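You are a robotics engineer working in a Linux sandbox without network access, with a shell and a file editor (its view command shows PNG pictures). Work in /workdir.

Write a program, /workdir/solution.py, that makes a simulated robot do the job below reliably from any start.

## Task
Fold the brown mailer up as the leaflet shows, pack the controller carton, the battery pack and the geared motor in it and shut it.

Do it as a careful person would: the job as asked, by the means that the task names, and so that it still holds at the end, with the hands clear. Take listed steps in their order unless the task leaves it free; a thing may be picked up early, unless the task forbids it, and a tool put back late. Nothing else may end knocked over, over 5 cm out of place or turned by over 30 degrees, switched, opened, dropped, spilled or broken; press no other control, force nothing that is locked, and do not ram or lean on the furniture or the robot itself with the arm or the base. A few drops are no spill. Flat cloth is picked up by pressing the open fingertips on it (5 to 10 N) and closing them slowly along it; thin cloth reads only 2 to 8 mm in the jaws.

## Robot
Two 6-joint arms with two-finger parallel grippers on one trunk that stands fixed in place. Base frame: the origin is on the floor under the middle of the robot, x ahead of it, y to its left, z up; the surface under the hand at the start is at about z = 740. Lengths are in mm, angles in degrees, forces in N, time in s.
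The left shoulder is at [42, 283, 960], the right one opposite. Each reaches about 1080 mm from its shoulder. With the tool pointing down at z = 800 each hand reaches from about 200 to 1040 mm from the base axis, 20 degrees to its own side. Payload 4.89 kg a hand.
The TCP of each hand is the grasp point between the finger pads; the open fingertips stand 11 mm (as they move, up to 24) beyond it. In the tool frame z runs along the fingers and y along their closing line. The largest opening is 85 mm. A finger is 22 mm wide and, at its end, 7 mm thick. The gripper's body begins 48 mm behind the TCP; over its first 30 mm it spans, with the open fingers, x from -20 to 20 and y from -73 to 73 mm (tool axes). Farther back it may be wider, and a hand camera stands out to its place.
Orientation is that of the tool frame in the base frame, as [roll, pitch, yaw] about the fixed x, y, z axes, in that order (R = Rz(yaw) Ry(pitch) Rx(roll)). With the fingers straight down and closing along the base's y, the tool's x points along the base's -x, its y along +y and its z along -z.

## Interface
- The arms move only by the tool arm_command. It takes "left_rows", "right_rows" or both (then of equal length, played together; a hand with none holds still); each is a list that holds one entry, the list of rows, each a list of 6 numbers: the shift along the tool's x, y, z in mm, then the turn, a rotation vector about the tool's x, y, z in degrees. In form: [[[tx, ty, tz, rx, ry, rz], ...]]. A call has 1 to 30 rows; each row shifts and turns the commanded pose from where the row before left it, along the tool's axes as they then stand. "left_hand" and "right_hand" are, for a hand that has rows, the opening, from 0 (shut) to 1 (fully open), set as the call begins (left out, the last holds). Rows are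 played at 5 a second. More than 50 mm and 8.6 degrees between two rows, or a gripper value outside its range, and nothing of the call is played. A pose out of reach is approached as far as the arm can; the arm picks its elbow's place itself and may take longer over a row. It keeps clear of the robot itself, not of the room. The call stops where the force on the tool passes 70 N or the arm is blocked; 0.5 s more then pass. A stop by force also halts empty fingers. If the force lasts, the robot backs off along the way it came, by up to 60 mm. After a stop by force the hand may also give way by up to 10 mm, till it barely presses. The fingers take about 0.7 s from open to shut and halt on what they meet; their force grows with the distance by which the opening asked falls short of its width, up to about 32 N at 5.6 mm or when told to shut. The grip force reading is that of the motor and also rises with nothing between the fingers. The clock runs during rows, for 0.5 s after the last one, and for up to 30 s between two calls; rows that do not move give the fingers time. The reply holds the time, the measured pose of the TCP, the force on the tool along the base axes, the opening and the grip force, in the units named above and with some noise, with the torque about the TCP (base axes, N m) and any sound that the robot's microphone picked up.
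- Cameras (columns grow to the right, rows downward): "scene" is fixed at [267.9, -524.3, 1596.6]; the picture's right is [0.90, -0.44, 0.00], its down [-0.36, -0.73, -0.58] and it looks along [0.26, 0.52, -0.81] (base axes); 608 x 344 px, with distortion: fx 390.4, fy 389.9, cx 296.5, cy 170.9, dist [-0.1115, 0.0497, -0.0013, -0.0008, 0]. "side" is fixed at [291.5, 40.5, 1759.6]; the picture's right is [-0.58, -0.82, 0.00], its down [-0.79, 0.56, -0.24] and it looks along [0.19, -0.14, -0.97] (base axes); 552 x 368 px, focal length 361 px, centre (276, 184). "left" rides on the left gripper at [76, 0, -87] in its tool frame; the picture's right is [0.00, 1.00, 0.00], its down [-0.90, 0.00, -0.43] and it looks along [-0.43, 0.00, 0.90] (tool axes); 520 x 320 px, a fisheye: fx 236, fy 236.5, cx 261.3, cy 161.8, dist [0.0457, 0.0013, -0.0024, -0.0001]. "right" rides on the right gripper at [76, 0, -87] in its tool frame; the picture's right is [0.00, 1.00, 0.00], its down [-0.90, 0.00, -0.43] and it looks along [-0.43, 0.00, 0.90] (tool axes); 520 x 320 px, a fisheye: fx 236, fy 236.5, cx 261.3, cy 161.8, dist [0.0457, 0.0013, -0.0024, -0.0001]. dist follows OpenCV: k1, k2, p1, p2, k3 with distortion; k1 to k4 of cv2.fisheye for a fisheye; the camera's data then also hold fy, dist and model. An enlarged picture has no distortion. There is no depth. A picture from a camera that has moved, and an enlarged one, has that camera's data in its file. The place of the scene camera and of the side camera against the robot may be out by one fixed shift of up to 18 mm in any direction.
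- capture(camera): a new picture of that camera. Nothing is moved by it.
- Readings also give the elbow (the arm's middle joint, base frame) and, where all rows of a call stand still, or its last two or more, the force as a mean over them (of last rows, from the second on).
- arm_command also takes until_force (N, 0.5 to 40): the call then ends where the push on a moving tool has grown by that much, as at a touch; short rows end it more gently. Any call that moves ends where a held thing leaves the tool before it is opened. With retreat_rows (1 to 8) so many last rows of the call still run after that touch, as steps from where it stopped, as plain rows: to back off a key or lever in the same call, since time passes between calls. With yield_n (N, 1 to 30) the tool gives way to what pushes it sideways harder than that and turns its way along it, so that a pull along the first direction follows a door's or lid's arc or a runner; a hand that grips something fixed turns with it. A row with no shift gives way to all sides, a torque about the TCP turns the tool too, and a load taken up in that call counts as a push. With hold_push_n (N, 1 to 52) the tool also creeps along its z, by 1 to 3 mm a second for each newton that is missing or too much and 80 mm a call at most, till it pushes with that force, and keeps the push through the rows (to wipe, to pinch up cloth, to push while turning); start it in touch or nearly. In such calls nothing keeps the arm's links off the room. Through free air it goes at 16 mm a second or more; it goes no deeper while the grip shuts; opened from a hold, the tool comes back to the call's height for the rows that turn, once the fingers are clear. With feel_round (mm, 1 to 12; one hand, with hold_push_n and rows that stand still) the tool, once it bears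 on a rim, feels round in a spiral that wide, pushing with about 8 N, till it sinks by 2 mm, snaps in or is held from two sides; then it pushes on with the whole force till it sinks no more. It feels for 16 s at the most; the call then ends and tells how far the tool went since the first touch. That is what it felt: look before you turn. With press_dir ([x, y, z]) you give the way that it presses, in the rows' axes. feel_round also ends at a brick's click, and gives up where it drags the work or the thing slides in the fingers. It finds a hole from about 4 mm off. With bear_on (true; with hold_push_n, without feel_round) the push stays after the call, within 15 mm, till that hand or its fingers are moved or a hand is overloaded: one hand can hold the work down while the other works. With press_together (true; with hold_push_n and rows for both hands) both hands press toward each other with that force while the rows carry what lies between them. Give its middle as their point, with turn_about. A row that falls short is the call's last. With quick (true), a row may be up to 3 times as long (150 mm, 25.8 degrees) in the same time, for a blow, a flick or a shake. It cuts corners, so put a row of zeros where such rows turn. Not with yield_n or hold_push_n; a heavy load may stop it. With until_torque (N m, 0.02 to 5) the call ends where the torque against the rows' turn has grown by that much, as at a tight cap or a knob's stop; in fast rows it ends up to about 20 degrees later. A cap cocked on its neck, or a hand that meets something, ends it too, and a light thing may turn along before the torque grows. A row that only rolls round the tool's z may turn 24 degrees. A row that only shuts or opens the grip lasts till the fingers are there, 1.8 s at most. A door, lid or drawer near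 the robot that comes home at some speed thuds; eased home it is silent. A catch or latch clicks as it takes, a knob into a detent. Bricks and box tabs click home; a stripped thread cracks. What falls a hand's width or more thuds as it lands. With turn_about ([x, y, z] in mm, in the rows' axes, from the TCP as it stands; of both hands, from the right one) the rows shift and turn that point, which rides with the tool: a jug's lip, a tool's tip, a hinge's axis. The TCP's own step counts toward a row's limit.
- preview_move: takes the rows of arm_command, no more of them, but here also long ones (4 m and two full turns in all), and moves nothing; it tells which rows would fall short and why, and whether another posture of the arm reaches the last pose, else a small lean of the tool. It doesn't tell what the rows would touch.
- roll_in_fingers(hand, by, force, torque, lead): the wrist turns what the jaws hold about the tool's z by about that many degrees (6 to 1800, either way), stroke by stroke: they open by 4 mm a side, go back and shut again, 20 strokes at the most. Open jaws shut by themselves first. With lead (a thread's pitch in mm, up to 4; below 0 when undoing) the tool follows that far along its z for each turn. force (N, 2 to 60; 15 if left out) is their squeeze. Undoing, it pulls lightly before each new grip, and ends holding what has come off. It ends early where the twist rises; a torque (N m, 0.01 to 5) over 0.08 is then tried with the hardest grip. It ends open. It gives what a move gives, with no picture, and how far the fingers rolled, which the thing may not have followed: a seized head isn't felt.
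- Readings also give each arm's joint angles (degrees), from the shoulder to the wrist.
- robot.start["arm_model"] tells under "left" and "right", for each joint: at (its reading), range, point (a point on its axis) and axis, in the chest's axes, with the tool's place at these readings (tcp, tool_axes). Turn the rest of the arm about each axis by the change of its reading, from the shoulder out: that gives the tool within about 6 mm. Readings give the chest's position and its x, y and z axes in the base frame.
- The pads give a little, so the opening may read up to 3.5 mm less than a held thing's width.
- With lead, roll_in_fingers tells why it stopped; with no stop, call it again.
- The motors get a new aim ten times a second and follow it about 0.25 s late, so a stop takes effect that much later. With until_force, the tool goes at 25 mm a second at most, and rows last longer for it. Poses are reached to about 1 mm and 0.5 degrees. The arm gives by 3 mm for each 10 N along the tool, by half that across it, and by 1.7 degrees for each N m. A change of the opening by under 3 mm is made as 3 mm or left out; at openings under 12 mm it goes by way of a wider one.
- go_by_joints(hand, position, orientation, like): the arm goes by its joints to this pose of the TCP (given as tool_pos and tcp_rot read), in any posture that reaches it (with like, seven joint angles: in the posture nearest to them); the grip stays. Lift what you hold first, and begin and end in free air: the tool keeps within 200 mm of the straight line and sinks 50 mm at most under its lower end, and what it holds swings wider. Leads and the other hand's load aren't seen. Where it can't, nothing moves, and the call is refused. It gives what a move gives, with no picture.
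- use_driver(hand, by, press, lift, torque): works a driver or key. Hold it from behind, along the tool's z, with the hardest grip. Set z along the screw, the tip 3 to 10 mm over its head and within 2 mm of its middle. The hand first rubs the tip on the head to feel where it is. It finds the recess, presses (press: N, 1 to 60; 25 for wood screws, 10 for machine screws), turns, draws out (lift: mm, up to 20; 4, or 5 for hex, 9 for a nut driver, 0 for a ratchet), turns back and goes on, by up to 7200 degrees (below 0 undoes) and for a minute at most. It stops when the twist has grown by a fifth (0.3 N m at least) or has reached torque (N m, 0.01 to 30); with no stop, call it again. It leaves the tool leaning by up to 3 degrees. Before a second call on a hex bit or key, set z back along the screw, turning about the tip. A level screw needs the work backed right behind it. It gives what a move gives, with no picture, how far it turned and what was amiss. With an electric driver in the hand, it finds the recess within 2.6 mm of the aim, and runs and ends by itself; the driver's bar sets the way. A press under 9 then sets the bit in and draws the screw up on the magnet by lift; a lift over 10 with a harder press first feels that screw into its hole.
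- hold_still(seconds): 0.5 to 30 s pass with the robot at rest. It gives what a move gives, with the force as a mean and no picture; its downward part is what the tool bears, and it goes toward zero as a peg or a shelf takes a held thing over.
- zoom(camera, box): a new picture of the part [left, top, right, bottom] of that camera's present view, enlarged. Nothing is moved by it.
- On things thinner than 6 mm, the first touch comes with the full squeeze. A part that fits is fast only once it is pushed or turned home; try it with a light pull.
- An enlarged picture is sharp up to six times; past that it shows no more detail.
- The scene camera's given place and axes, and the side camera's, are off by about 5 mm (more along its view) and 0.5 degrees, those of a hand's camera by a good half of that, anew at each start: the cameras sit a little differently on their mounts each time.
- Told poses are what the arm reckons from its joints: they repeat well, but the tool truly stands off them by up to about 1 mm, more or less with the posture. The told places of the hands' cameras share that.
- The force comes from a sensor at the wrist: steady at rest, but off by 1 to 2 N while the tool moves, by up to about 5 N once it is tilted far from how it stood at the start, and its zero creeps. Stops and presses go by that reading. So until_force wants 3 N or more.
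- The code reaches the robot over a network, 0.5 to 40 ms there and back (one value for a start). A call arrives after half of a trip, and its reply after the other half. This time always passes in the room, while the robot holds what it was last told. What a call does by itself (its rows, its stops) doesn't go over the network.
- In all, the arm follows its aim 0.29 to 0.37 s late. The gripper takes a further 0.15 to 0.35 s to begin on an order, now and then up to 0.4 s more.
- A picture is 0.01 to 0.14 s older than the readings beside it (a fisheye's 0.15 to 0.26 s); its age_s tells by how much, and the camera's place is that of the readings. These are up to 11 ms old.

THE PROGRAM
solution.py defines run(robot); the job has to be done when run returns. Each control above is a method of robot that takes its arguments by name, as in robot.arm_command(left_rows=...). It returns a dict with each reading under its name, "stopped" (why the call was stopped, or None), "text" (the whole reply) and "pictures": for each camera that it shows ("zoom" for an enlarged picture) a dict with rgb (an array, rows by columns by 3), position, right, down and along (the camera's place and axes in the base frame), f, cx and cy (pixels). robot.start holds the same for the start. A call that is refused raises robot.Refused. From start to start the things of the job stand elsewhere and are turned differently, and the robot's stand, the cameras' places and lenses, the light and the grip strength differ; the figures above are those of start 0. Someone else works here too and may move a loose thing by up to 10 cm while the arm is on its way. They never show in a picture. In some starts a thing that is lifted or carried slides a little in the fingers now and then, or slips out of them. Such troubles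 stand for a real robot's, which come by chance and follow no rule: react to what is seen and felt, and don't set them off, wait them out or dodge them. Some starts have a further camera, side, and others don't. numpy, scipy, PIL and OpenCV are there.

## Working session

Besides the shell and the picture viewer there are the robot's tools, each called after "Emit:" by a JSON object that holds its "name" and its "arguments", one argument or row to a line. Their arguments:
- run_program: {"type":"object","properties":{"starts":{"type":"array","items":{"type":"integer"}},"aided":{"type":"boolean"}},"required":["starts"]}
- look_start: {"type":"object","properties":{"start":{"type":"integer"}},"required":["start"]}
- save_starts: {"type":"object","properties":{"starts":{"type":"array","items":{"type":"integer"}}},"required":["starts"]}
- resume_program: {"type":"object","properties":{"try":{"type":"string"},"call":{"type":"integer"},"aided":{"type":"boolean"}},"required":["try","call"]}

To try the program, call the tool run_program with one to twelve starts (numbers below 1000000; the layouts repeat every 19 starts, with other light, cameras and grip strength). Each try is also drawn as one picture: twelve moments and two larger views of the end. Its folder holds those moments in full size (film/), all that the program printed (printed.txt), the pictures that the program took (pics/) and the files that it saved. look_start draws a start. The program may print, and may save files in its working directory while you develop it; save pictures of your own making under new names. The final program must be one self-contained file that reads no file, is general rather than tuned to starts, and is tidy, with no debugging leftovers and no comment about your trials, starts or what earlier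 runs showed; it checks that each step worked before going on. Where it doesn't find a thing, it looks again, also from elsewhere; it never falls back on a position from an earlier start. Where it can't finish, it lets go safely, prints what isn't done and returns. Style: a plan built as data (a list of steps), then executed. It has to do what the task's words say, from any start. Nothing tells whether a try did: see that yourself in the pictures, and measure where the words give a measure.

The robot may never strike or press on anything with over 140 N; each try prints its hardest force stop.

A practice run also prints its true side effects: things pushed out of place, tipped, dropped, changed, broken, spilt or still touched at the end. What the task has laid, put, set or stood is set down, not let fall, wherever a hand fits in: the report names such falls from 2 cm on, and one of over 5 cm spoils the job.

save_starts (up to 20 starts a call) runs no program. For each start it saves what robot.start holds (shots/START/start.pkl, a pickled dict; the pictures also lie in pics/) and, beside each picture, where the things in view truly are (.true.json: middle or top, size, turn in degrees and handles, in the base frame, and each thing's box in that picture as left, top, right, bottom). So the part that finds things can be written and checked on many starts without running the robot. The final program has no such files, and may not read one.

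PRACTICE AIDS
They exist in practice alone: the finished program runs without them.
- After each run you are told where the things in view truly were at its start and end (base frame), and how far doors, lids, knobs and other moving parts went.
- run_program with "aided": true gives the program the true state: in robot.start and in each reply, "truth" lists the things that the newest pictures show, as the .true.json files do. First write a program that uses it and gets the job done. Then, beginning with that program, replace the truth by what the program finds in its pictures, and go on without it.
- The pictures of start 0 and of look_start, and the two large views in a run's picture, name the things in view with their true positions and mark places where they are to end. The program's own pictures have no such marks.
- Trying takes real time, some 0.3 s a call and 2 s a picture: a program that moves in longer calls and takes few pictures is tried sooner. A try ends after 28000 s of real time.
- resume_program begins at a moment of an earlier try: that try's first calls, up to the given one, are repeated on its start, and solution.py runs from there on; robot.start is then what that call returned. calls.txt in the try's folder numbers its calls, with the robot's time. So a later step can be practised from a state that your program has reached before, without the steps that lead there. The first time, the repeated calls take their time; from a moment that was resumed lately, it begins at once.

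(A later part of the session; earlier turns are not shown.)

Emit:
{"name": "run_program", "arguments": {
  "starts": [114,115,116,100,101,102,104]
}}

```text
start 114: the program ran to its end; ended at 629 s after 385 calls; force stops 0; side effects: none; picture: runs/070_start114/film.png
truly, at the start (base frame, mm): brown mailer middle [381.0, -74.0, 741.0], turned -90.0 degrees; controller carton middle [560.0, -345.0, 749.0], turned 125.0 degrees; brown mailer inside top [385.0, -74.0, 743.0], turned -90.0 degrees; battery pack middle [342.0, 295.0, 749.0], turned -75.0 degrees; geared motor middle [551.0, 264.0, 749.0], turned 178.0 degrees; brown mailer right lid wing middle [564.0, -179.0, 741.0], turned to 0.0 degrees (shut 90.0, open 0.0); leaflet middle [833.0, -64.0, 873.0], turned -91.0 degrees; brown mailer tuck flap middle [649.0, -72.0, 741.0], turned to -0.0 degrees (shut 90.0, open 0.0); brown mailer lid middle [563.0, -72.0, 741.0], turned to -0.0 degrees (shut 90.0, open 0.0); brown mailer right back ear middle [472.0, -189.0, 741.0], turned to 0.0 degrees (shut 90.0, open 0.0); brown mailer back wall middle [473.0, -73.0, 741.0], turned to -0.0 degrees (shut 90.0, open 0.0); brown mailer right wall top middle [382.0, -236.0, 741.0], turned to 0.0 degrees (shut 90.0, open 0.0); brown mailer right inner wall middle [383.0, -271.0, 741.0], turned to 0.0 degrees (shut 90.0, open 0.0); brown mailer right outer wall middle [382.0, -200.0, 741.0], turned to -0.0 degrees (shut 90.0, open 0.0); brown mailer left lid wing middle [562.0, 34.0, 741.0], turned to 0.0 degrees (shut 90.0, open 0.0); brown mailer left back ear middle [471.0, 43.0, 741.0], turned to 0.0 degrees (shut 90.0, open 0.0)
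truly, at the end (base frame, mm): brown mailer middle [448.0, -61.0, 741.0], turned -94.0 degrees; controller carton middle [450.0, -109.0, 752.0], turned 175.0 degrees; brown mailer inside top [452.0, -62.0, 743.0], turned -94.0 degrees; battery pack middle [457.0, -8.0, 752.0], turned -3.0 degrees; geared motor middle [449.0, -55.0, 752.0], turned 176.0 degrees; brown mailer left wall top middle [453.0, 29.0, 806.0], turned to 91.4 degrees (shut 90.0, open 0.0); brown mailer right wall top middle [442.0, -151.0, 806.0], turned to 93.4 degrees (shut 90.0, open 0.0); brown mailer left lid wing middle [453.0, 21.0, 780.0], turned to 89.1 degrees (shut 90.0, open 0.0); brown mailer right lid wing middle [443.0, -144.0, 780.0], turned to 89.1 degrees (shut 90.0, open 0.0); brown mailer left outer wall middle [453.0, 32.0, 774.0], turned to 89.6 degrees (shut 90.0, open 0.0); brown mailer right outer wall middle [442.0, -155.0, 774.0], turned to 89.6 degrees (shut 90.0, open 0.0); brown mailer left inner wall middle [453.0, 25.0, 774.0], turned to 88.0 degrees (shut 90.0, open 0.0); brown mailer right inner wall middle [442.0, -148.0, 774.0], turned to 85.9 degrees (shut 90.0, open 0.0); brown mailer left front ear middle [420.0, 31.0, 773.0], turned to 89.5 degrees (shut 90.0, open 0.0); brown mailer right back ear middle [474.0, -153.0, 772.0], turned to 89.5 degrees (shut 90.0, open 0.0); brown mailer left back ear middle [485.0, 27.0, 772.0], turned to 89.5 degrees (shut 90.0, open 0.0)
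truly, parts that move: brown mailer right lid wing turns from 90 (shut) to 0 (open) degrees: 0 at the start, 0 to 151.7 on the way, 89.1 at the end; brown mailer tuck flap turns from 90 (shut) to 0 (open) degrees: -0 at the start, -32.9 to 112.4 on the way, 88.4 at the end; brown mailer lid turns from 90 (shut) to 0 (open) degrees: -0 at the start, -50.5 to 91.2 on the way, 91.2 at the end; brown mailer right back ear turns from 90 (shut) to 0 (open) degrees: 0 at the start, -1.4 to 149.6 on the way, 89.5 at the end; brown mailer back wall turns from 90 (shut) to 0 (open) degrees: -0 at the start, -0.2 to 135.3 on the way, 91.1 at the end; brown mailer right wall top turns from 90 (shut) to 0 (open) degrees: 0 at the start, 0 to 99.6 on the way, 93.4 at the end; brown mailer right inner wall turns from 90 (shut) to 0 (open) degrees: 0 at the start, 0 to 102.6 on the way, 85.9 at the end; brown mailer right outer wall turns from 90 (shut) to 0 (open) degrees: -0 at the start, -0 to 90.4 on the way, 89.6 at the end
The mailer is packed and shut.

start 115: the program ran to its end; ended at 695 s after 414 calls; force stops 0; side effects: none; picture: runs/070_start115/film.png
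truly, at the start (base frame, mm): brown mailer middle [333.0, 34.0, 741.0], turned -70.0 degrees; controller carton middle [425.0, -403.0, 749.0], turned 143.0 degrees; brown mailer inside top [337.0, 36.0, 743.0], turned -70.0 degrees; battery pack middle [593.0, 305.0, 749.0], turned -45.0 degrees; geared motor middle [297.0, 370.0, 749.0], turned -154.0 degrees; brown mailer right lid wing middle [541.0, -3.0, 741.0], turned to 0.0 degrees (shut 90.0, open 0.0); brown mailer right back ear middle [458.0, -44.0, 741.0], turned to 0.0 degrees (shut 90.0, open 0.0); brown mailer right inner wall middle [401.0, -151.0, 741.0], turned to 0.0 degrees (shut 90.0, open 0.0); brown mailer right wall top middle [389.0, -118.0, 741.0], turned to 0.0 degrees (shut 90.0, open 0.0); leaflet middle [780.0, 31.0, 873.0], turned -92.0 degrees; brown mailer right outer wall middle [377.0, -84.0, 741.0], turned to -0.0 degrees (shut 90.0, open 0.0); brown mailer lid middle [504.0, 97.0, 741.0], turned to -0.0 degrees (shut 90.0, open 0.0); brown mailer back wall middle [419.0, 66.0, 741.0], turned to -0.0 degrees (shut 90.0, open 0.0); brown mailer left lid wing middle [468.0, 196.0, 741.0], turned to 0.0 degrees (shut 90.0, open 0.0); brown mailer tuck flap middle [585.0, 126.0, 741.0], turned to -0.0 degrees (shut 90.0, open 0.0); brown mailer right front ear middle [289.0, -106.0, 741.0], turned to -0.0 degrees (shut 90.0, open 0.0)
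truly, at the end (base frame, mm): brown mailer middle [454.0, 25.0, 741.0], turned -89.0 degrees; controller carton middle [458.0, -22.0, 752.0], turned -180.0 degrees; brown mailer inside top [458.0, 25.0, 743.0], turned -89.0 degrees; battery pack middle [461.0, 80.0, 752.0], turned 2.0 degrees; geared motor middle [458.0, 34.0, 752.0], turned -179.0 degrees; brown mailer left wall top middle [452.0, 115.0, 806.0], turned to 92.8 degrees (shut 90.0, open 0.0); brown mailer right wall top middle [456.0, -65.0, 806.0], turned to 93.0 degrees (shut 90.0, open 0.0); brown mailer left lid wing middle [453.0, 107.0, 780.0], turned to 89.1 degrees (shut 90.0, open 0.0); brown mailer right lid wing middle [456.0, -57.0, 780.0], turned to 89.7 degrees (shut 90.0, open 0.0); brown mailer left outer wall middle [452.0, 119.0, 774.0], turned to 89.6 degrees (shut 90.0, open 0.0); brown mailer right outer wall middle [456.0, -68.0, 774.0], turned to 89.6 degrees (shut 90.0, open 0.0); brown mailer left inner wall middle [452.0, 111.0, 774.0], turned to 86.6 degrees (shut 90.0, open 0.0); brown mailer right inner wall middle [456.0, -61.0, 774.0], turned to 86.3 degrees (shut 90.0, open 0.0); brown mailer right front ear middle [423.0, -66.0, 773.0], turned to 89.5 degrees (shut 90.0, open 0.0); brown mailer left back ear middle [484.0, 116.0, 772.0], turned to 89.5 degrees (shut 90.0, open 0.0); brown mailer left front ear middle [419.0, 115.0, 773.0], turned to 89.5 degrees (shut 90.0, open 0.0)
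truly, parts that move: brown mailer right lid wing turns from 90 (shut) to 0 (open) degrees: 0 at the start, 0 to 155.3 on the way, 89.7 at the end; brown mailer right back ear turns from 90 (shut) to 0 (open) degrees: 0 at the start, -3.4 to 149.3 on the way, 89.5 at the end; brown mailer right inner wall turns from 90 (shut) to 0 (open) degrees: 0 at the start, 0 to 109 on the way, 86.3 at the end; brown mailer right wall top turns from 90 (shut) to 0 (open) degrees: 0 at the start, 0 to 99.3 on the way, 93 at the end; brown mailer right outer wall turns from 90 (shut) to 0 (open) degrees: -0 at the start, -0.2 to 90.4 on the way, 89.6 at the end; brown mailer lid turns from 90 (shut) to 0 (open) degrees: -0 at the start, -54.9 to 91.2 on the way, 91.2 at the end; brown mailer back wall turns from 90 (shut) to 0 (open) degrees: -0 at the start, -0.1 to 136.9 on the way, 91.1 at the end; brown mailer left lid wing turns from 90 (shut) to 0 (open) degrees: 0 at the start, 0 to 151.6 on the way, 89.1 at the end
pack the geared motor: the geared motor is not in the jaws
The mailer is packed and shut.

start 116: the program ran to its end; ended at 690 s after 396 calls; force stops 0; side effects: none; picture: runs/070_start116/film.png
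truly, at the start (base frame, mm): brown mailer middle [572.0, -88.0, 741.0], turned -75.0 degrees; controller carton middle [687.0, -423.0, 749.0], turned -174.0 degrees; brown mailer inside top [576.0, -87.0, 743.0], turned -75.0 degrees; battery pack middle [574.0, 381.0, 749.0], turned 36.0 degrees; geared motor middle [817.0, 127.0, 749.0], turned 99.0 degrees; brown mailer right inner wall middle [624.0, -278.0, 741.0], turned to 0.0 degrees (shut 90.0, open 0.0); brown mailer right wall top middle [615.0, -244.0, 741.0], turned to 0.0 degrees (shut 90.0, open 0.0); brown mailer right back ear middle [690.0, -176.0, 741.0], turned to 0.0 degrees (shut 90.0, open 0.0); brown mailer right outer wall middle [605.0, -210.0, 741.0], turned to -0.0 degrees (shut 90.0, open 0.0); brown mailer right lid wing middle [775.0, -142.0, 741.0], turned to 0.0 degrees (shut 90.0, open 0.0); brown mailer right front ear middle [516.0, -224.0, 741.0], turned to -0.0 degrees (shut 90.0, open 0.0); brown mailer left inner wall middle [519.0, 102.0, 741.0], turned to 0.0 degrees (shut 90.0, open 0.0); brown mailer left wall top middle [529.0, 68.0, 741.0], turned to 0.0 degrees (shut 90.0, open 0.0); brown mailer back wall middle [660.0, -64.0, 741.0], turned to -0.0 degrees (shut 90.0, open 0.0); brown mailer left outer wall middle [538.0, 33.0, 741.0], turned to -0.0 degrees (shut 90.0, open 0.0); brown mailer lid middle [747.0, -40.0, 741.0], turned to -0.0 degrees (shut 90.0, open 0.0)
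truly, at the end (base frame, mm): brown mailer middle [518.0, -75.0, 741.0], turned -92.0 degrees; controller carton middle [519.0, -122.0, 752.0], turned 177.0 degrees; brown mailer inside top [522.0, -75.0, 743.0], turned -92.0 degrees; battery pack middle [523.0, -20.0, 752.0], turned -1.0 degrees; geared motor middle [519.0, -68.0, 752.0], turned 178.0 degrees; brown mailer right wall top middle [516.0, -165.0, 806.0], turned to 93.2 degrees (shut 90.0, open 0.0); brown mailer left wall top middle [521.0, 15.0, 806.0], turned to 91.3 degrees (shut 90.0, open 0.0); brown mailer right lid wing middle [517.0, -157.0, 780.0], turned to 89.1 degrees (shut 90.0, open 0.0); brown mailer left lid wing middle [521.0, 8.0, 780.0], turned to 89.1 degrees (shut 90.0, open 0.0); brown mailer right outer wall middle [516.0, -168.0, 774.0], turned to 89.6 degrees (shut 90.0, open 0.0); brown mailer left outer wall middle [521.0, 19.0, 774.0], turned to 89.6 degrees (shut 90.0, open 0.0); brown mailer right inner wall middle [516.0, -161.0, 774.0], turned to 86.2 degrees (shut 90.0, open 0.0); brown mailer left inner wall middle [521.0, 12.0, 774.0], turned to 88.1 degrees (shut 90.0, open 0.0); brown mailer left front ear middle [488.0, 16.0, 773.0], turned to 89.5 degrees (shut 90.0, open 0.0); brown mailer right front ear middle [483.0, -164.0, 773.0], turned to 89.5 degrees (shut 90.0, open 0.0); brown mailer right back ear middle [548.0, -166.0, 772.0], turned to 89.5 degrees (shut 90.0, open 0.0)
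truly, parts that move: brown mailer right inner wall turns from 90 (shut) to 0 (open) degrees: 0 at the start, -0.1 to 110.2 on the way, 86.2 at the end; brown mailer right wall top turns from 90 (shut) to 0 (open) degrees: 0 at the start, -0.1 to 99.3 on the way, 93.2 at the end; brown mailer right back ear turns from 90 (shut) to 0 (open) degrees: 0 at the start, -0.6 to 148.6 on the way, 89.5 at the end; brown mailer right outer wall turns from 90 (shut) to 0 (open) degrees: -0 at the start, -0.1 to 90.4 on the way, 89.6 at the end; brown mailer right lid wing turns from 90 (shut) to 0 (open) degrees: 0 at the start, -0.1 to 153.6 on the way, 89.1 at the end; brown mailer right front ear turns from 90 (shut) to 0 (open) degrees: -0 at the start, -4 to 148.6 on the way, 89.5 at the end; brown mailer left inner wall turns from 90 (shut) to 0 (open) degrees: 0 at the start, 0 to 109.3 on the way, 88.1 at the end; brown mailer left wall top turns from 90 (shut) to 0 (open) degrees: 0 at the start, 0 to 99 on the way, 91.3 at the end
The mailer is packed and shut.

start 100: the program ran to its end; ended at 723 s after 409 calls; force stops 0; side effects: none; picture: runs/070_start100/film.png
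truly, at the start (base frame, mm): brown mailer middle [405.0, 19.0, 741.0], turned -122.0 degrees; controller carton middle [357.0, -307.0, 749.0], turned 88.0 degrees; brown mailer inside top [408.0, 16.0, 743.0], turned -122.0 degrees; battery pack middle [468.0, 294.0, 749.0], turned -126.0 degrees; geared motor middle [611.0, 153.0, 749.0], turned -133.0 degrees; brown mailer left inner wall middle [511.0, 185.0, 741.0], turned to 0.0 degrees (shut 90.0, open 0.0); brown mailer lid middle [558.0, -79.0, 741.0], turned to -0.0 degrees (shut 90.0, open 0.0); brown mailer right lid wing middle [501.0, -169.0, 741.0], turned to 0.0 degrees (shut 90.0, open 0.0); brown mailer tuck flap middle [631.0, -125.0, 741.0], turned to -0.0 degrees (shut 90.0, open 0.0); brown mailer back wall middle [482.0, -31.0, 741.0], turned to -0.0 degrees (shut 90.0, open 0.0); brown mailer right back ear middle [419.0, -128.0, 741.0], turned to 0.0 degrees (shut 90.0, open 0.0); brown mailer left wall top middle [492.0, 155.0, 741.0], turned to 0.0 degrees (shut 90.0, open 0.0); brown mailer left lid wing middle [616.0, 10.0, 741.0], turned to 0.0 degrees (shut 90.0, open 0.0); leaflet middle [798.0, 27.0, 873.0], turned -90.0 degrees; brown mailer left back ear middle [544.0, 68.0, 741.0], turned to 0.0 degrees (shut 90.0, open 0.0); brown mailer left outer wall middle [473.0, 125.0, 741.0], turned to -0.0 degrees (shut 90.0, open 0.0)
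truly, at the end (base frame, mm): brown mailer left wall top middle [453.0, 104.0, 806.0], turned to 91.7 degrees (shut 90.0, open 0.0); brown mailer right wall top middle [452.0, -76.0, 806.0], turned to 92.9 degrees (shut 90.0, open 0.0); brown mailer left lid wing middle [454.0, 96.0, 780.0], turned to 89.7 degrees (shut 90.0, open 0.0); brown mailer right lid wing middle [453.0, -69.0, 780.0], turned to 89.1 degrees (shut 90.0, open 0.0); brown mailer left outer wall middle [453.0, 107.0, 774.0], turned to 89.6 degrees (shut 90.0, open 0.0); brown mailer right outer wall middle [452.0, -80.0, 774.0], turned to 89.6 degrees (shut 90.0, open 0.0); brown mailer left inner wall middle [453.0, 100.0, 774.0], turned to 87.7 degrees (shut 90.0, open 0.0); brown mailer right inner wall middle [452.0, -73.0, 774.0], turned to 86.4 degrees (shut 90.0, open 0.0); brown mailer lid middle [453.0, 14.0, 804.0], turned to 91.1 degrees (shut 90.0, open 0.0); brown mailer back wall middle [511.0, 14.0, 774.0], turned to 91.2 degrees (shut 90.0, open 0.0); brown mailer front wall middle [393.0, 14.0, 774.0], turned to 89.2 degrees (shut 90.0, open 0.0); leaflet middle [798.0, 27.0, 873.0], turned -90.0 degrees
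truly, parts that move: brown mailer left inner wall turns from 90 (shut) to 0 (open) degrees: 0 at the start, 0 to 110 on the way, 87.7 at the end; brown mailer lid turns from 90 (shut) to 0 (open) degrees: -0 at the start, -55.1 to 91.1 on the way, 91.1 at the end; brown mailer right lid wing turns from 90 (shut) to 0 (open) degrees: 0 at the start, 0 to 152.7 on the way, 89.1 at the end; brown mailer tuck flap turns from 90 (shut) to 0 (open) degrees: -0 at the start, -33.3 to 113.3 on the way, 88.5 at the end; brown mailer back wall turns from 90 (shut) to 0 (open) degrees: -0 at the start, -0.2 to 134.7 on the way, 91.2 at the end; brown mailer right back ear turns from 90 (shut) to 0 (open) degrees: 0 at the start, -0.7 to 146.2 on the way, 89.5 at the end; brown mailer left wall top turns from 90 (shut) to 0 (open) degrees: 0 at the start, 0 to 98.2 on the way, 91.7 at the end; brown mailer left lid wing turns from 90 (shut) to 0 (open) degrees: 0 at the start, -0.4 to 155.6 on the way, 89.7 at the end
The mailer is packed and shut.

start 101: the program ran to its end; ended at 637 s after 384 calls; force stops 0; side effects: none; picture: runs/070_start101/film.png
truly, at the start (base frame, mm): brown mailer middle [403.0, -55.0, 741.0], turned -74.0 degrees; controller carton middle [661.0, -280.0, 749.0], turned 69.0 degrees; brown mailer inside top [407.0, -54.0, 743.0], turned -74.0 degrees; battery pack middle [556.0, 349.0, 749.0], turned -87.0 degrees; geared motor middle [498.0, 256.0, 749.0], turned -46.0 degrees; brown mailer right lid wing middle [608.0, -106.0, 741.0], turned to 0.0 degrees (shut 90.0, open 0.0); brown mailer right back ear middle [522.0, -141.0, 741.0], turned to 0.0 degrees (shut 90.0, open 0.0); leaflet middle [842.0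, -5.0, 873.0], turned -90.0 degrees; brown mailer lid middle [577.0, -4.0, 741.0], turned to -0.0 degrees (shut 90.0, open 0.0); brown mailer right inner wall middle [458.0, -244.0, 741.0], turned to 0.0 degrees (shut 90.0, open 0.0); brown mailer tuck flap middle [660.0, 20.0, 741.0], turned to -0.0 degrees (shut 90.0, open 0.0); brown mailer right wall top middle [449.0, -210.0, 741.0], turned to 0.0 degrees (shut 90.0, open 0.0); brown mailer right outer wall middle [438.0, -176.0, 741.0], turned to -0.0 degrees (shut 90.0, open 0.0); brown mailer back wall middle [491.0, -29.0, 741.0], turned to -0.0 degrees (shut 90.0, open 0.0); brown mailer left lid wing middle [548.0, 98.0, 741.0], turned to 0.0 degrees (shut 90.0, open 0.0); brown mailer right front ear middle [349.0, -192.0, 741.0], turned to -0.0 degrees (shut 90.0, open 0.0)
truly, at the end (base frame, mm): brown mailer middle [445.0, -45.0, 741.0], turned -89.0 degrees; controller carton middle [447.0, -92.0, 752.0], turned -1.0 degrees; brown mailer inside top [449.0, -45.0, 743.0], turned -89.0 degrees; battery pack middle [454.0, 10.0, 752.0], turned 2.0 degrees; geared motor middle [449.0, -38.0, 752.0], turned 0.0 degrees; brown mailer right wall top middle [446.0, -135.0, 806.0], turned to 93.3 degrees (shut 90.0, open 0.0); brown mailer left wall top middle [444.0, 45.0, 806.0], turned to 92.6 degrees (shut 90.0, open 0.0); brown mailer right lid wing middle [447.0, -127.0, 780.0], turned to 89.1 degrees (shut 90.0, open 0.0); brown mailer left lid wing middle [445.0, 38.0, 780.0], turned to 89.1 degrees (shut 90.0, open 0.0); brown mailer right outer wall middle [446.0, -138.0, 774.0], turned to 89.6 degrees (shut 90.0, open 0.0); brown mailer left outer wall middle [444.0, 49.0, 774.0], turned to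 89.6 degrees (shut 90.0, open 0.0); brown mailer right inner wall middle [446.0, -131.0, 774.0], turned to 86.0 degrees (shut 90.0, open 0.0); brown mailer left inner wall middle [444.0, 42.0, 774.0], turned to 86.7 degrees (shut 90.0, open 0.0); brown mailer right front ear middle [413.0, -135.0, 773.0], turned to 89.5 degrees (shut 90.0, open 0.0); brown mailer right back ear middle [478.0, -135.0, 772.0], turned to 89.5 degrees (shut 90.0, open 0.0); brown mailer left front ear middle [411.0, 45.0, 773.0], turned to 89.5 degrees (shut 90.0, open 0.0)
truly, parts that move: brown mailer right lid wing turns from 90 (shut) to 0 (open) degrees: 0 at the start, 0 to 152.8 on the way, 89.1 at the end; brown mailer right back ear turns from 90 (shut) to 0 (open) degrees: 0 at the start, -2.6 to 149.9 on the way, 89.5 at the end; brown mailer lid turns from 90 (shut) to 0 (open) degrees: -0 at the start, -54.4 to 91.2 on the way, 91.1 at the end; brown mailer right inner wall turns from 90 (shut) to 0 (open) degrees: 0 at the start, 0 to 108.3 on the way, 86 at the end; brown mailer tuck flap turns from 90 (shut) to 0 (open) degrees: -0 at the start, -32.8 to 115.2 on the way, 88.5 at the end; brown mailer right wall top turns from 90 (shut) to 0 (open) degrees: 0 at the start, 0 to 99.6 on the way, 93.3 at the end; brown mailer right outer wall turns from 90 (shut) to 0 (open) degrees: -0 at the start, -0.2 to 90.4 on the way, 89.6 at the end; brown mailer back wall turns from 90 (shut) to 0 (open) degrees: -0 at the start, -0.2 to 136.4 on the way, 91.2 at the end
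The mailer is packed and shut.

start 102: the program ran to its end; ended at 662 s after 382 calls; force stops 0; side effects: none; picture: runs/070_start102/film.png
truly, at the start (base frame, mm): brown mailer middle [402.0, -89.0, 741.0], turned -103.0 degrees; controller carton middle [449.0, -416.0, 749.0], turned 145.0 degrees; brown mailer inside top [406.0, -90.0, 743.0], turned -103.0 degrees; battery pack middle [577.0, 175.0, 749.0], turned 39.0 degrees; geared motor middle [388.0, 215.0, 749.0], turned 41.0 degrees; brown mailer right lid wing middle [556.0, -233.0, 741.0], turned to 0.0 degrees (shut 90.0, open 0.0); brown mailer left inner wall middle [446.0, 104.0, 741.0], turned to 0.0 degrees (shut 90.0, open 0.0); brown mailer left lid wing middle [603.0, -26.0, 741.0], turned to 0.0 degrees (shut 90.0, open 0.0); brown mailer left back ear middle [516.0, 5.0, 741.0], turned to 0.0 degrees (shut 90.0, open 0.0); brown mailer right back ear middle [464.0, -222.0, 741.0], turned to 0.0 degrees (shut 90.0, open 0.0); brown mailer left wall top middle [438.0, 69.0, 741.0], turned to 0.0 degrees (shut 90.0, open 0.0); brown mailer left outer wall middle [430.0, 34.0, 741.0], turned to -0.0 degrees (shut 90.0, open 0.0); brown mailer right inner wall middle [358.0, -281.0, 741.0], turned to 0.0 degrees (shut 90.0, open 0.0); brown mailer tuck flap middle [663.0, -148.0, 741.0], turned to -0.0 degrees (shut 90.0, open 0.0); brown mailer right wall top middle [366.0, -246.0, 741.0], turned to 0.0 degrees (shut 90.0, open 0.0); brown mailer lid middle [579.0, -129.0, 741.0], turned to -0.0 degrees (shut 90.0, open 0.0)
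truly, at the end (base frame, mm): brown mailer middle [445.0, -75.0, 741.0], turned -92.0 degrees; controller carton middle [446.0, -123.0, 752.0], turned 177.0 degrees; brown mailer inside top [449.0, -75.0, 743.0], turned -92.0 degrees; battery pack middle [452.0, -22.0, 752.0], turned -1.0 degrees; geared motor middle [447.0, -68.0, 752.0], turned -2.0 degrees; brown mailer left wall top middle [449.0, 15.0, 806.0], turned to 92.0 degrees (shut 90.0, open 0.0); brown mailer right wall top middle [442.0, -165.0, 806.0], turned to 93.3 degrees (shut 90.0, open 0.0); brown mailer left lid wing middle [449.0, 7.0, 780.0], turned to 89.1 degrees (shut 90.0, open 0.0); brown mailer right lid wing middle [443.0, -158.0, 780.0], turned to 89.1 degrees (shut 90.0, open 0.0); brown mailer left outer wall middle [449.0, 18.0, 774.0], turned to 89.6 degrees (shut 90.0, open 0.0); brown mailer right outer wall middle [442.0, -169.0, 774.0], turned to 89.6 degrees (shut 90.0, open 0.0); brown mailer left inner wall middle [448.0, 11.0, 774.0], turned to 87.3 degrees (shut 90.0, open 0.0); brown mailer right inner wall middle [442.0, -161.0, 774.0], turned to 86.0 degrees (shut 90.0, open 0.0); brown mailer left front ear middle [416.0, 16.0, 773.0], turned to 89.5 degrees (shut 90.0, open 0.0); brown mailer right back ear middle [474.0, -166.0, 772.0], turned to 89.5 degrees (shut 90.0, open 0.0); brown mailer right front ear middle [409.0, -164.0, 773.0], turned to 89.5 degrees (shut 90.0, open 0.0)
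truly, parts that move: brown mailer right lid wing turns from 90 (shut) to 0 (open) degrees: 0 at the start, 0 to 152.1 on the way, 89.1 at the end; brown mailer left inner wall turns from 90 (shut) to 0 (open) degrees: 0 at the start, 0 to 109.1 on the way, 87.3 at the end; brown mailer left lid wing turns from 90 (shut) to 0 (open) degrees: 0 at the start, -0.6 to 152.7 on the way, 89.1 at the end; brown mailer left back ear turns from 90 (shut) to 0 (open) degrees: 0 at the start, -0.9 to 149.1 on the way, 89.5 at the end; brown mailer right back ear turns from 90 (shut) to 0 (open) degrees: 0 at the start, -0.9 to 146.8 on the way, 89.5 at the end; brown mailer left wall top turns from 90 (shut) to 0 (open) degrees: 0 at the start, 0 to 97 on the way, 92 at the end; brown mailer left outer wall turns from 90 (shut) to 0 (open) degrees: -0 at the start, -0.2 to 90.4 on the way, 89.6 at the end; brown mailer right inner wall turns from 90 (shut) to 0 (open) degrees: 0 at the start, 0 to 109.7 on the way, 86 at the end
The mailer is packed and shut.

start 104: the program ran to its end; ended at 625 s after 380 calls; force stops 0; side effects: none; picture: runs/070_start104/film.png
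truly, at the start (base frame, mm): brown mailer middle [445.0, -110.0, 741.0], turned -115.0 degrees; controller carton middle [371.0, -379.0, 749.0], turned 160.0 degrees; brown mailer inside top [448.0, -111.0, 743.0], turned -115.0 degrees; battery pack middle [547.0, 248.0, 749.0], turned -10.0 degrees; geared motor middle [329.0, 126.0, 749.0], turned 154.0 degrees; brown mailer right lid wing middle [566.0, -282.0, 741.0], turned to 0.0 degrees (shut 90.0, open 0.0); brown mailer tuck flap middle [688.0, -221.0, 741.0], turned to -0.0 degrees (shut 90.0, open 0.0); brown mailer lid middle [610.0, -185.0, 741.0], turned to -0.0 degrees (shut 90.0, open 0.0); brown mailer left inner wall middle [526.0, 70.0, 741.0], turned to 0.0 degrees (shut 90.0, open 0.0); brown mailer right back ear middle [478.0, -253.0, 741.0], turned to 0.0 degrees (shut 90.0, open 0.0); brown mailer left wall top middle [512.0, 38.0, 741.0], turned to 0.0 degrees (shut 90.0, open 0.0); brown mailer back wall middle [528.0, -148.0, 741.0], turned to -0.0 degrees (shut 90.0, open 0.0); brown mailer left outer wall middle [497.0, 5.0, 741.0], turned to -0.0 degrees (shut 90.0, open 0.0); brown mailer left back ear middle [575.0, -41.0, 741.0], turned to 0.0 degrees (shut 90.0, open 0.0); brown mailer left lid wing middle [654.0, -89.0, 741.0], turned to 0.0 degrees (shut 90.0, open 0.0); brown mailer left front ear middle [411.0, 33.0, 741.0], turned to -0.0 degrees (shut 90.0, open 0.0)
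truly, at the end (base frame, mm): brown mailer middle [452.0, -76.0, 741.0], turned -87.0 degrees; controller carton middle [454.0, -124.0, 752.0], turned -178.0 degrees; brown mailer inside top [456.0, -76.0, 743.0], turned -87.0 degrees; battery pack middle [454.0, -22.0, 752.0], turned 4.0 degrees; geared motor middle [456.0, -68.0, 752.0], turned -176.0 degrees; brown mailer right wall top middle [456.0, -166.0, 806.0], turned to 93.6 degrees (shut 90.0, open 0.0); brown mailer left wall top middle [447.0, 14.0, 806.0], turned to 91.9 degrees (shut 90.0, open 0.0); brown mailer right lid wing middle [456.0, -158.0, 780.0], turned to 89.1 degrees (shut 90.0, open 0.0); brown mailer left lid wing middle [448.0, 6.0, 780.0], turned to 89.1 degrees (shut 90.0, open 0.0); brown mailer right outer wall middle [456.0, -170.0, 774.0], turned to 89.6 degrees (shut 90.0, open 0.0); brown mailer left outer wall middle [447.0, 17.0, 774.0], turned to 89.6 degrees (shut 90.0, open 0.0); brown mailer right inner wall middle [456.0, -162.0, 774.0], turned to 85.8 degrees (shut 90.0, open 0.0); brown mailer left inner wall middle [448.0, 10.0, 774.0], turned to 87.4 degrees (shut 90.0, open 0.0); brown mailer right front ear middle [423.0, -168.0, 773.0], turned to 89.5 degrees (shut 90.0, open 0.0); brown mailer left back ear middle [479.0, 15.0, 772.0], turned to 89.5 degrees (shut 90.0, open 0.0); brown mailer left front ear middle [414.0, 12.0, 773.0], turned to 89.5 degrees (shut 90.0, open 0.0)
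truly, parts that move: brown mailer right lid wing turns from 90 (shut) to 0 (open) degrees: 0 at the start, 0 to 154.2 on the way, 89.1 at the end; brown mailer tuck flap turns from 90 (shut) to 0 (open) degrees: -0 at the start, -32.4 to 111.1 on the way, 88.6 at the end; brown mailer lid turns from 90 (shut) to 0 (open) degrees: -0 at the start, -55.4 to 91 on the way, 91 at the end; brown mailer left inner wall turns from 90 (shut) to 0 (open) degrees: 0 at the start, 0 to 104.1 on the way, 87.4 at the end; brown mailer right back ear turns from 90 (shut) to 0 (open) degrees: 0 at the start, -1.2 to 149 on the way, 89.7 at the end; brown mailer left wall top turns from 90 (shut) to 0 (open) degrees: 0 at the start, 0 to 97.3 on the way, 91.9 at the end; brown mailer back wall turns from 90 (shut) to 0 (open) degrees: -0 at the start, -0.2 to 136.3 on the way, 91.2 at the end; brown mailer left outer wall turns from 90 (shut) to 0 (open) degrees: -0 at the start, -0.2 to 90.4 on the way, 89.6 at the end
The mailer is packed and shut.
```

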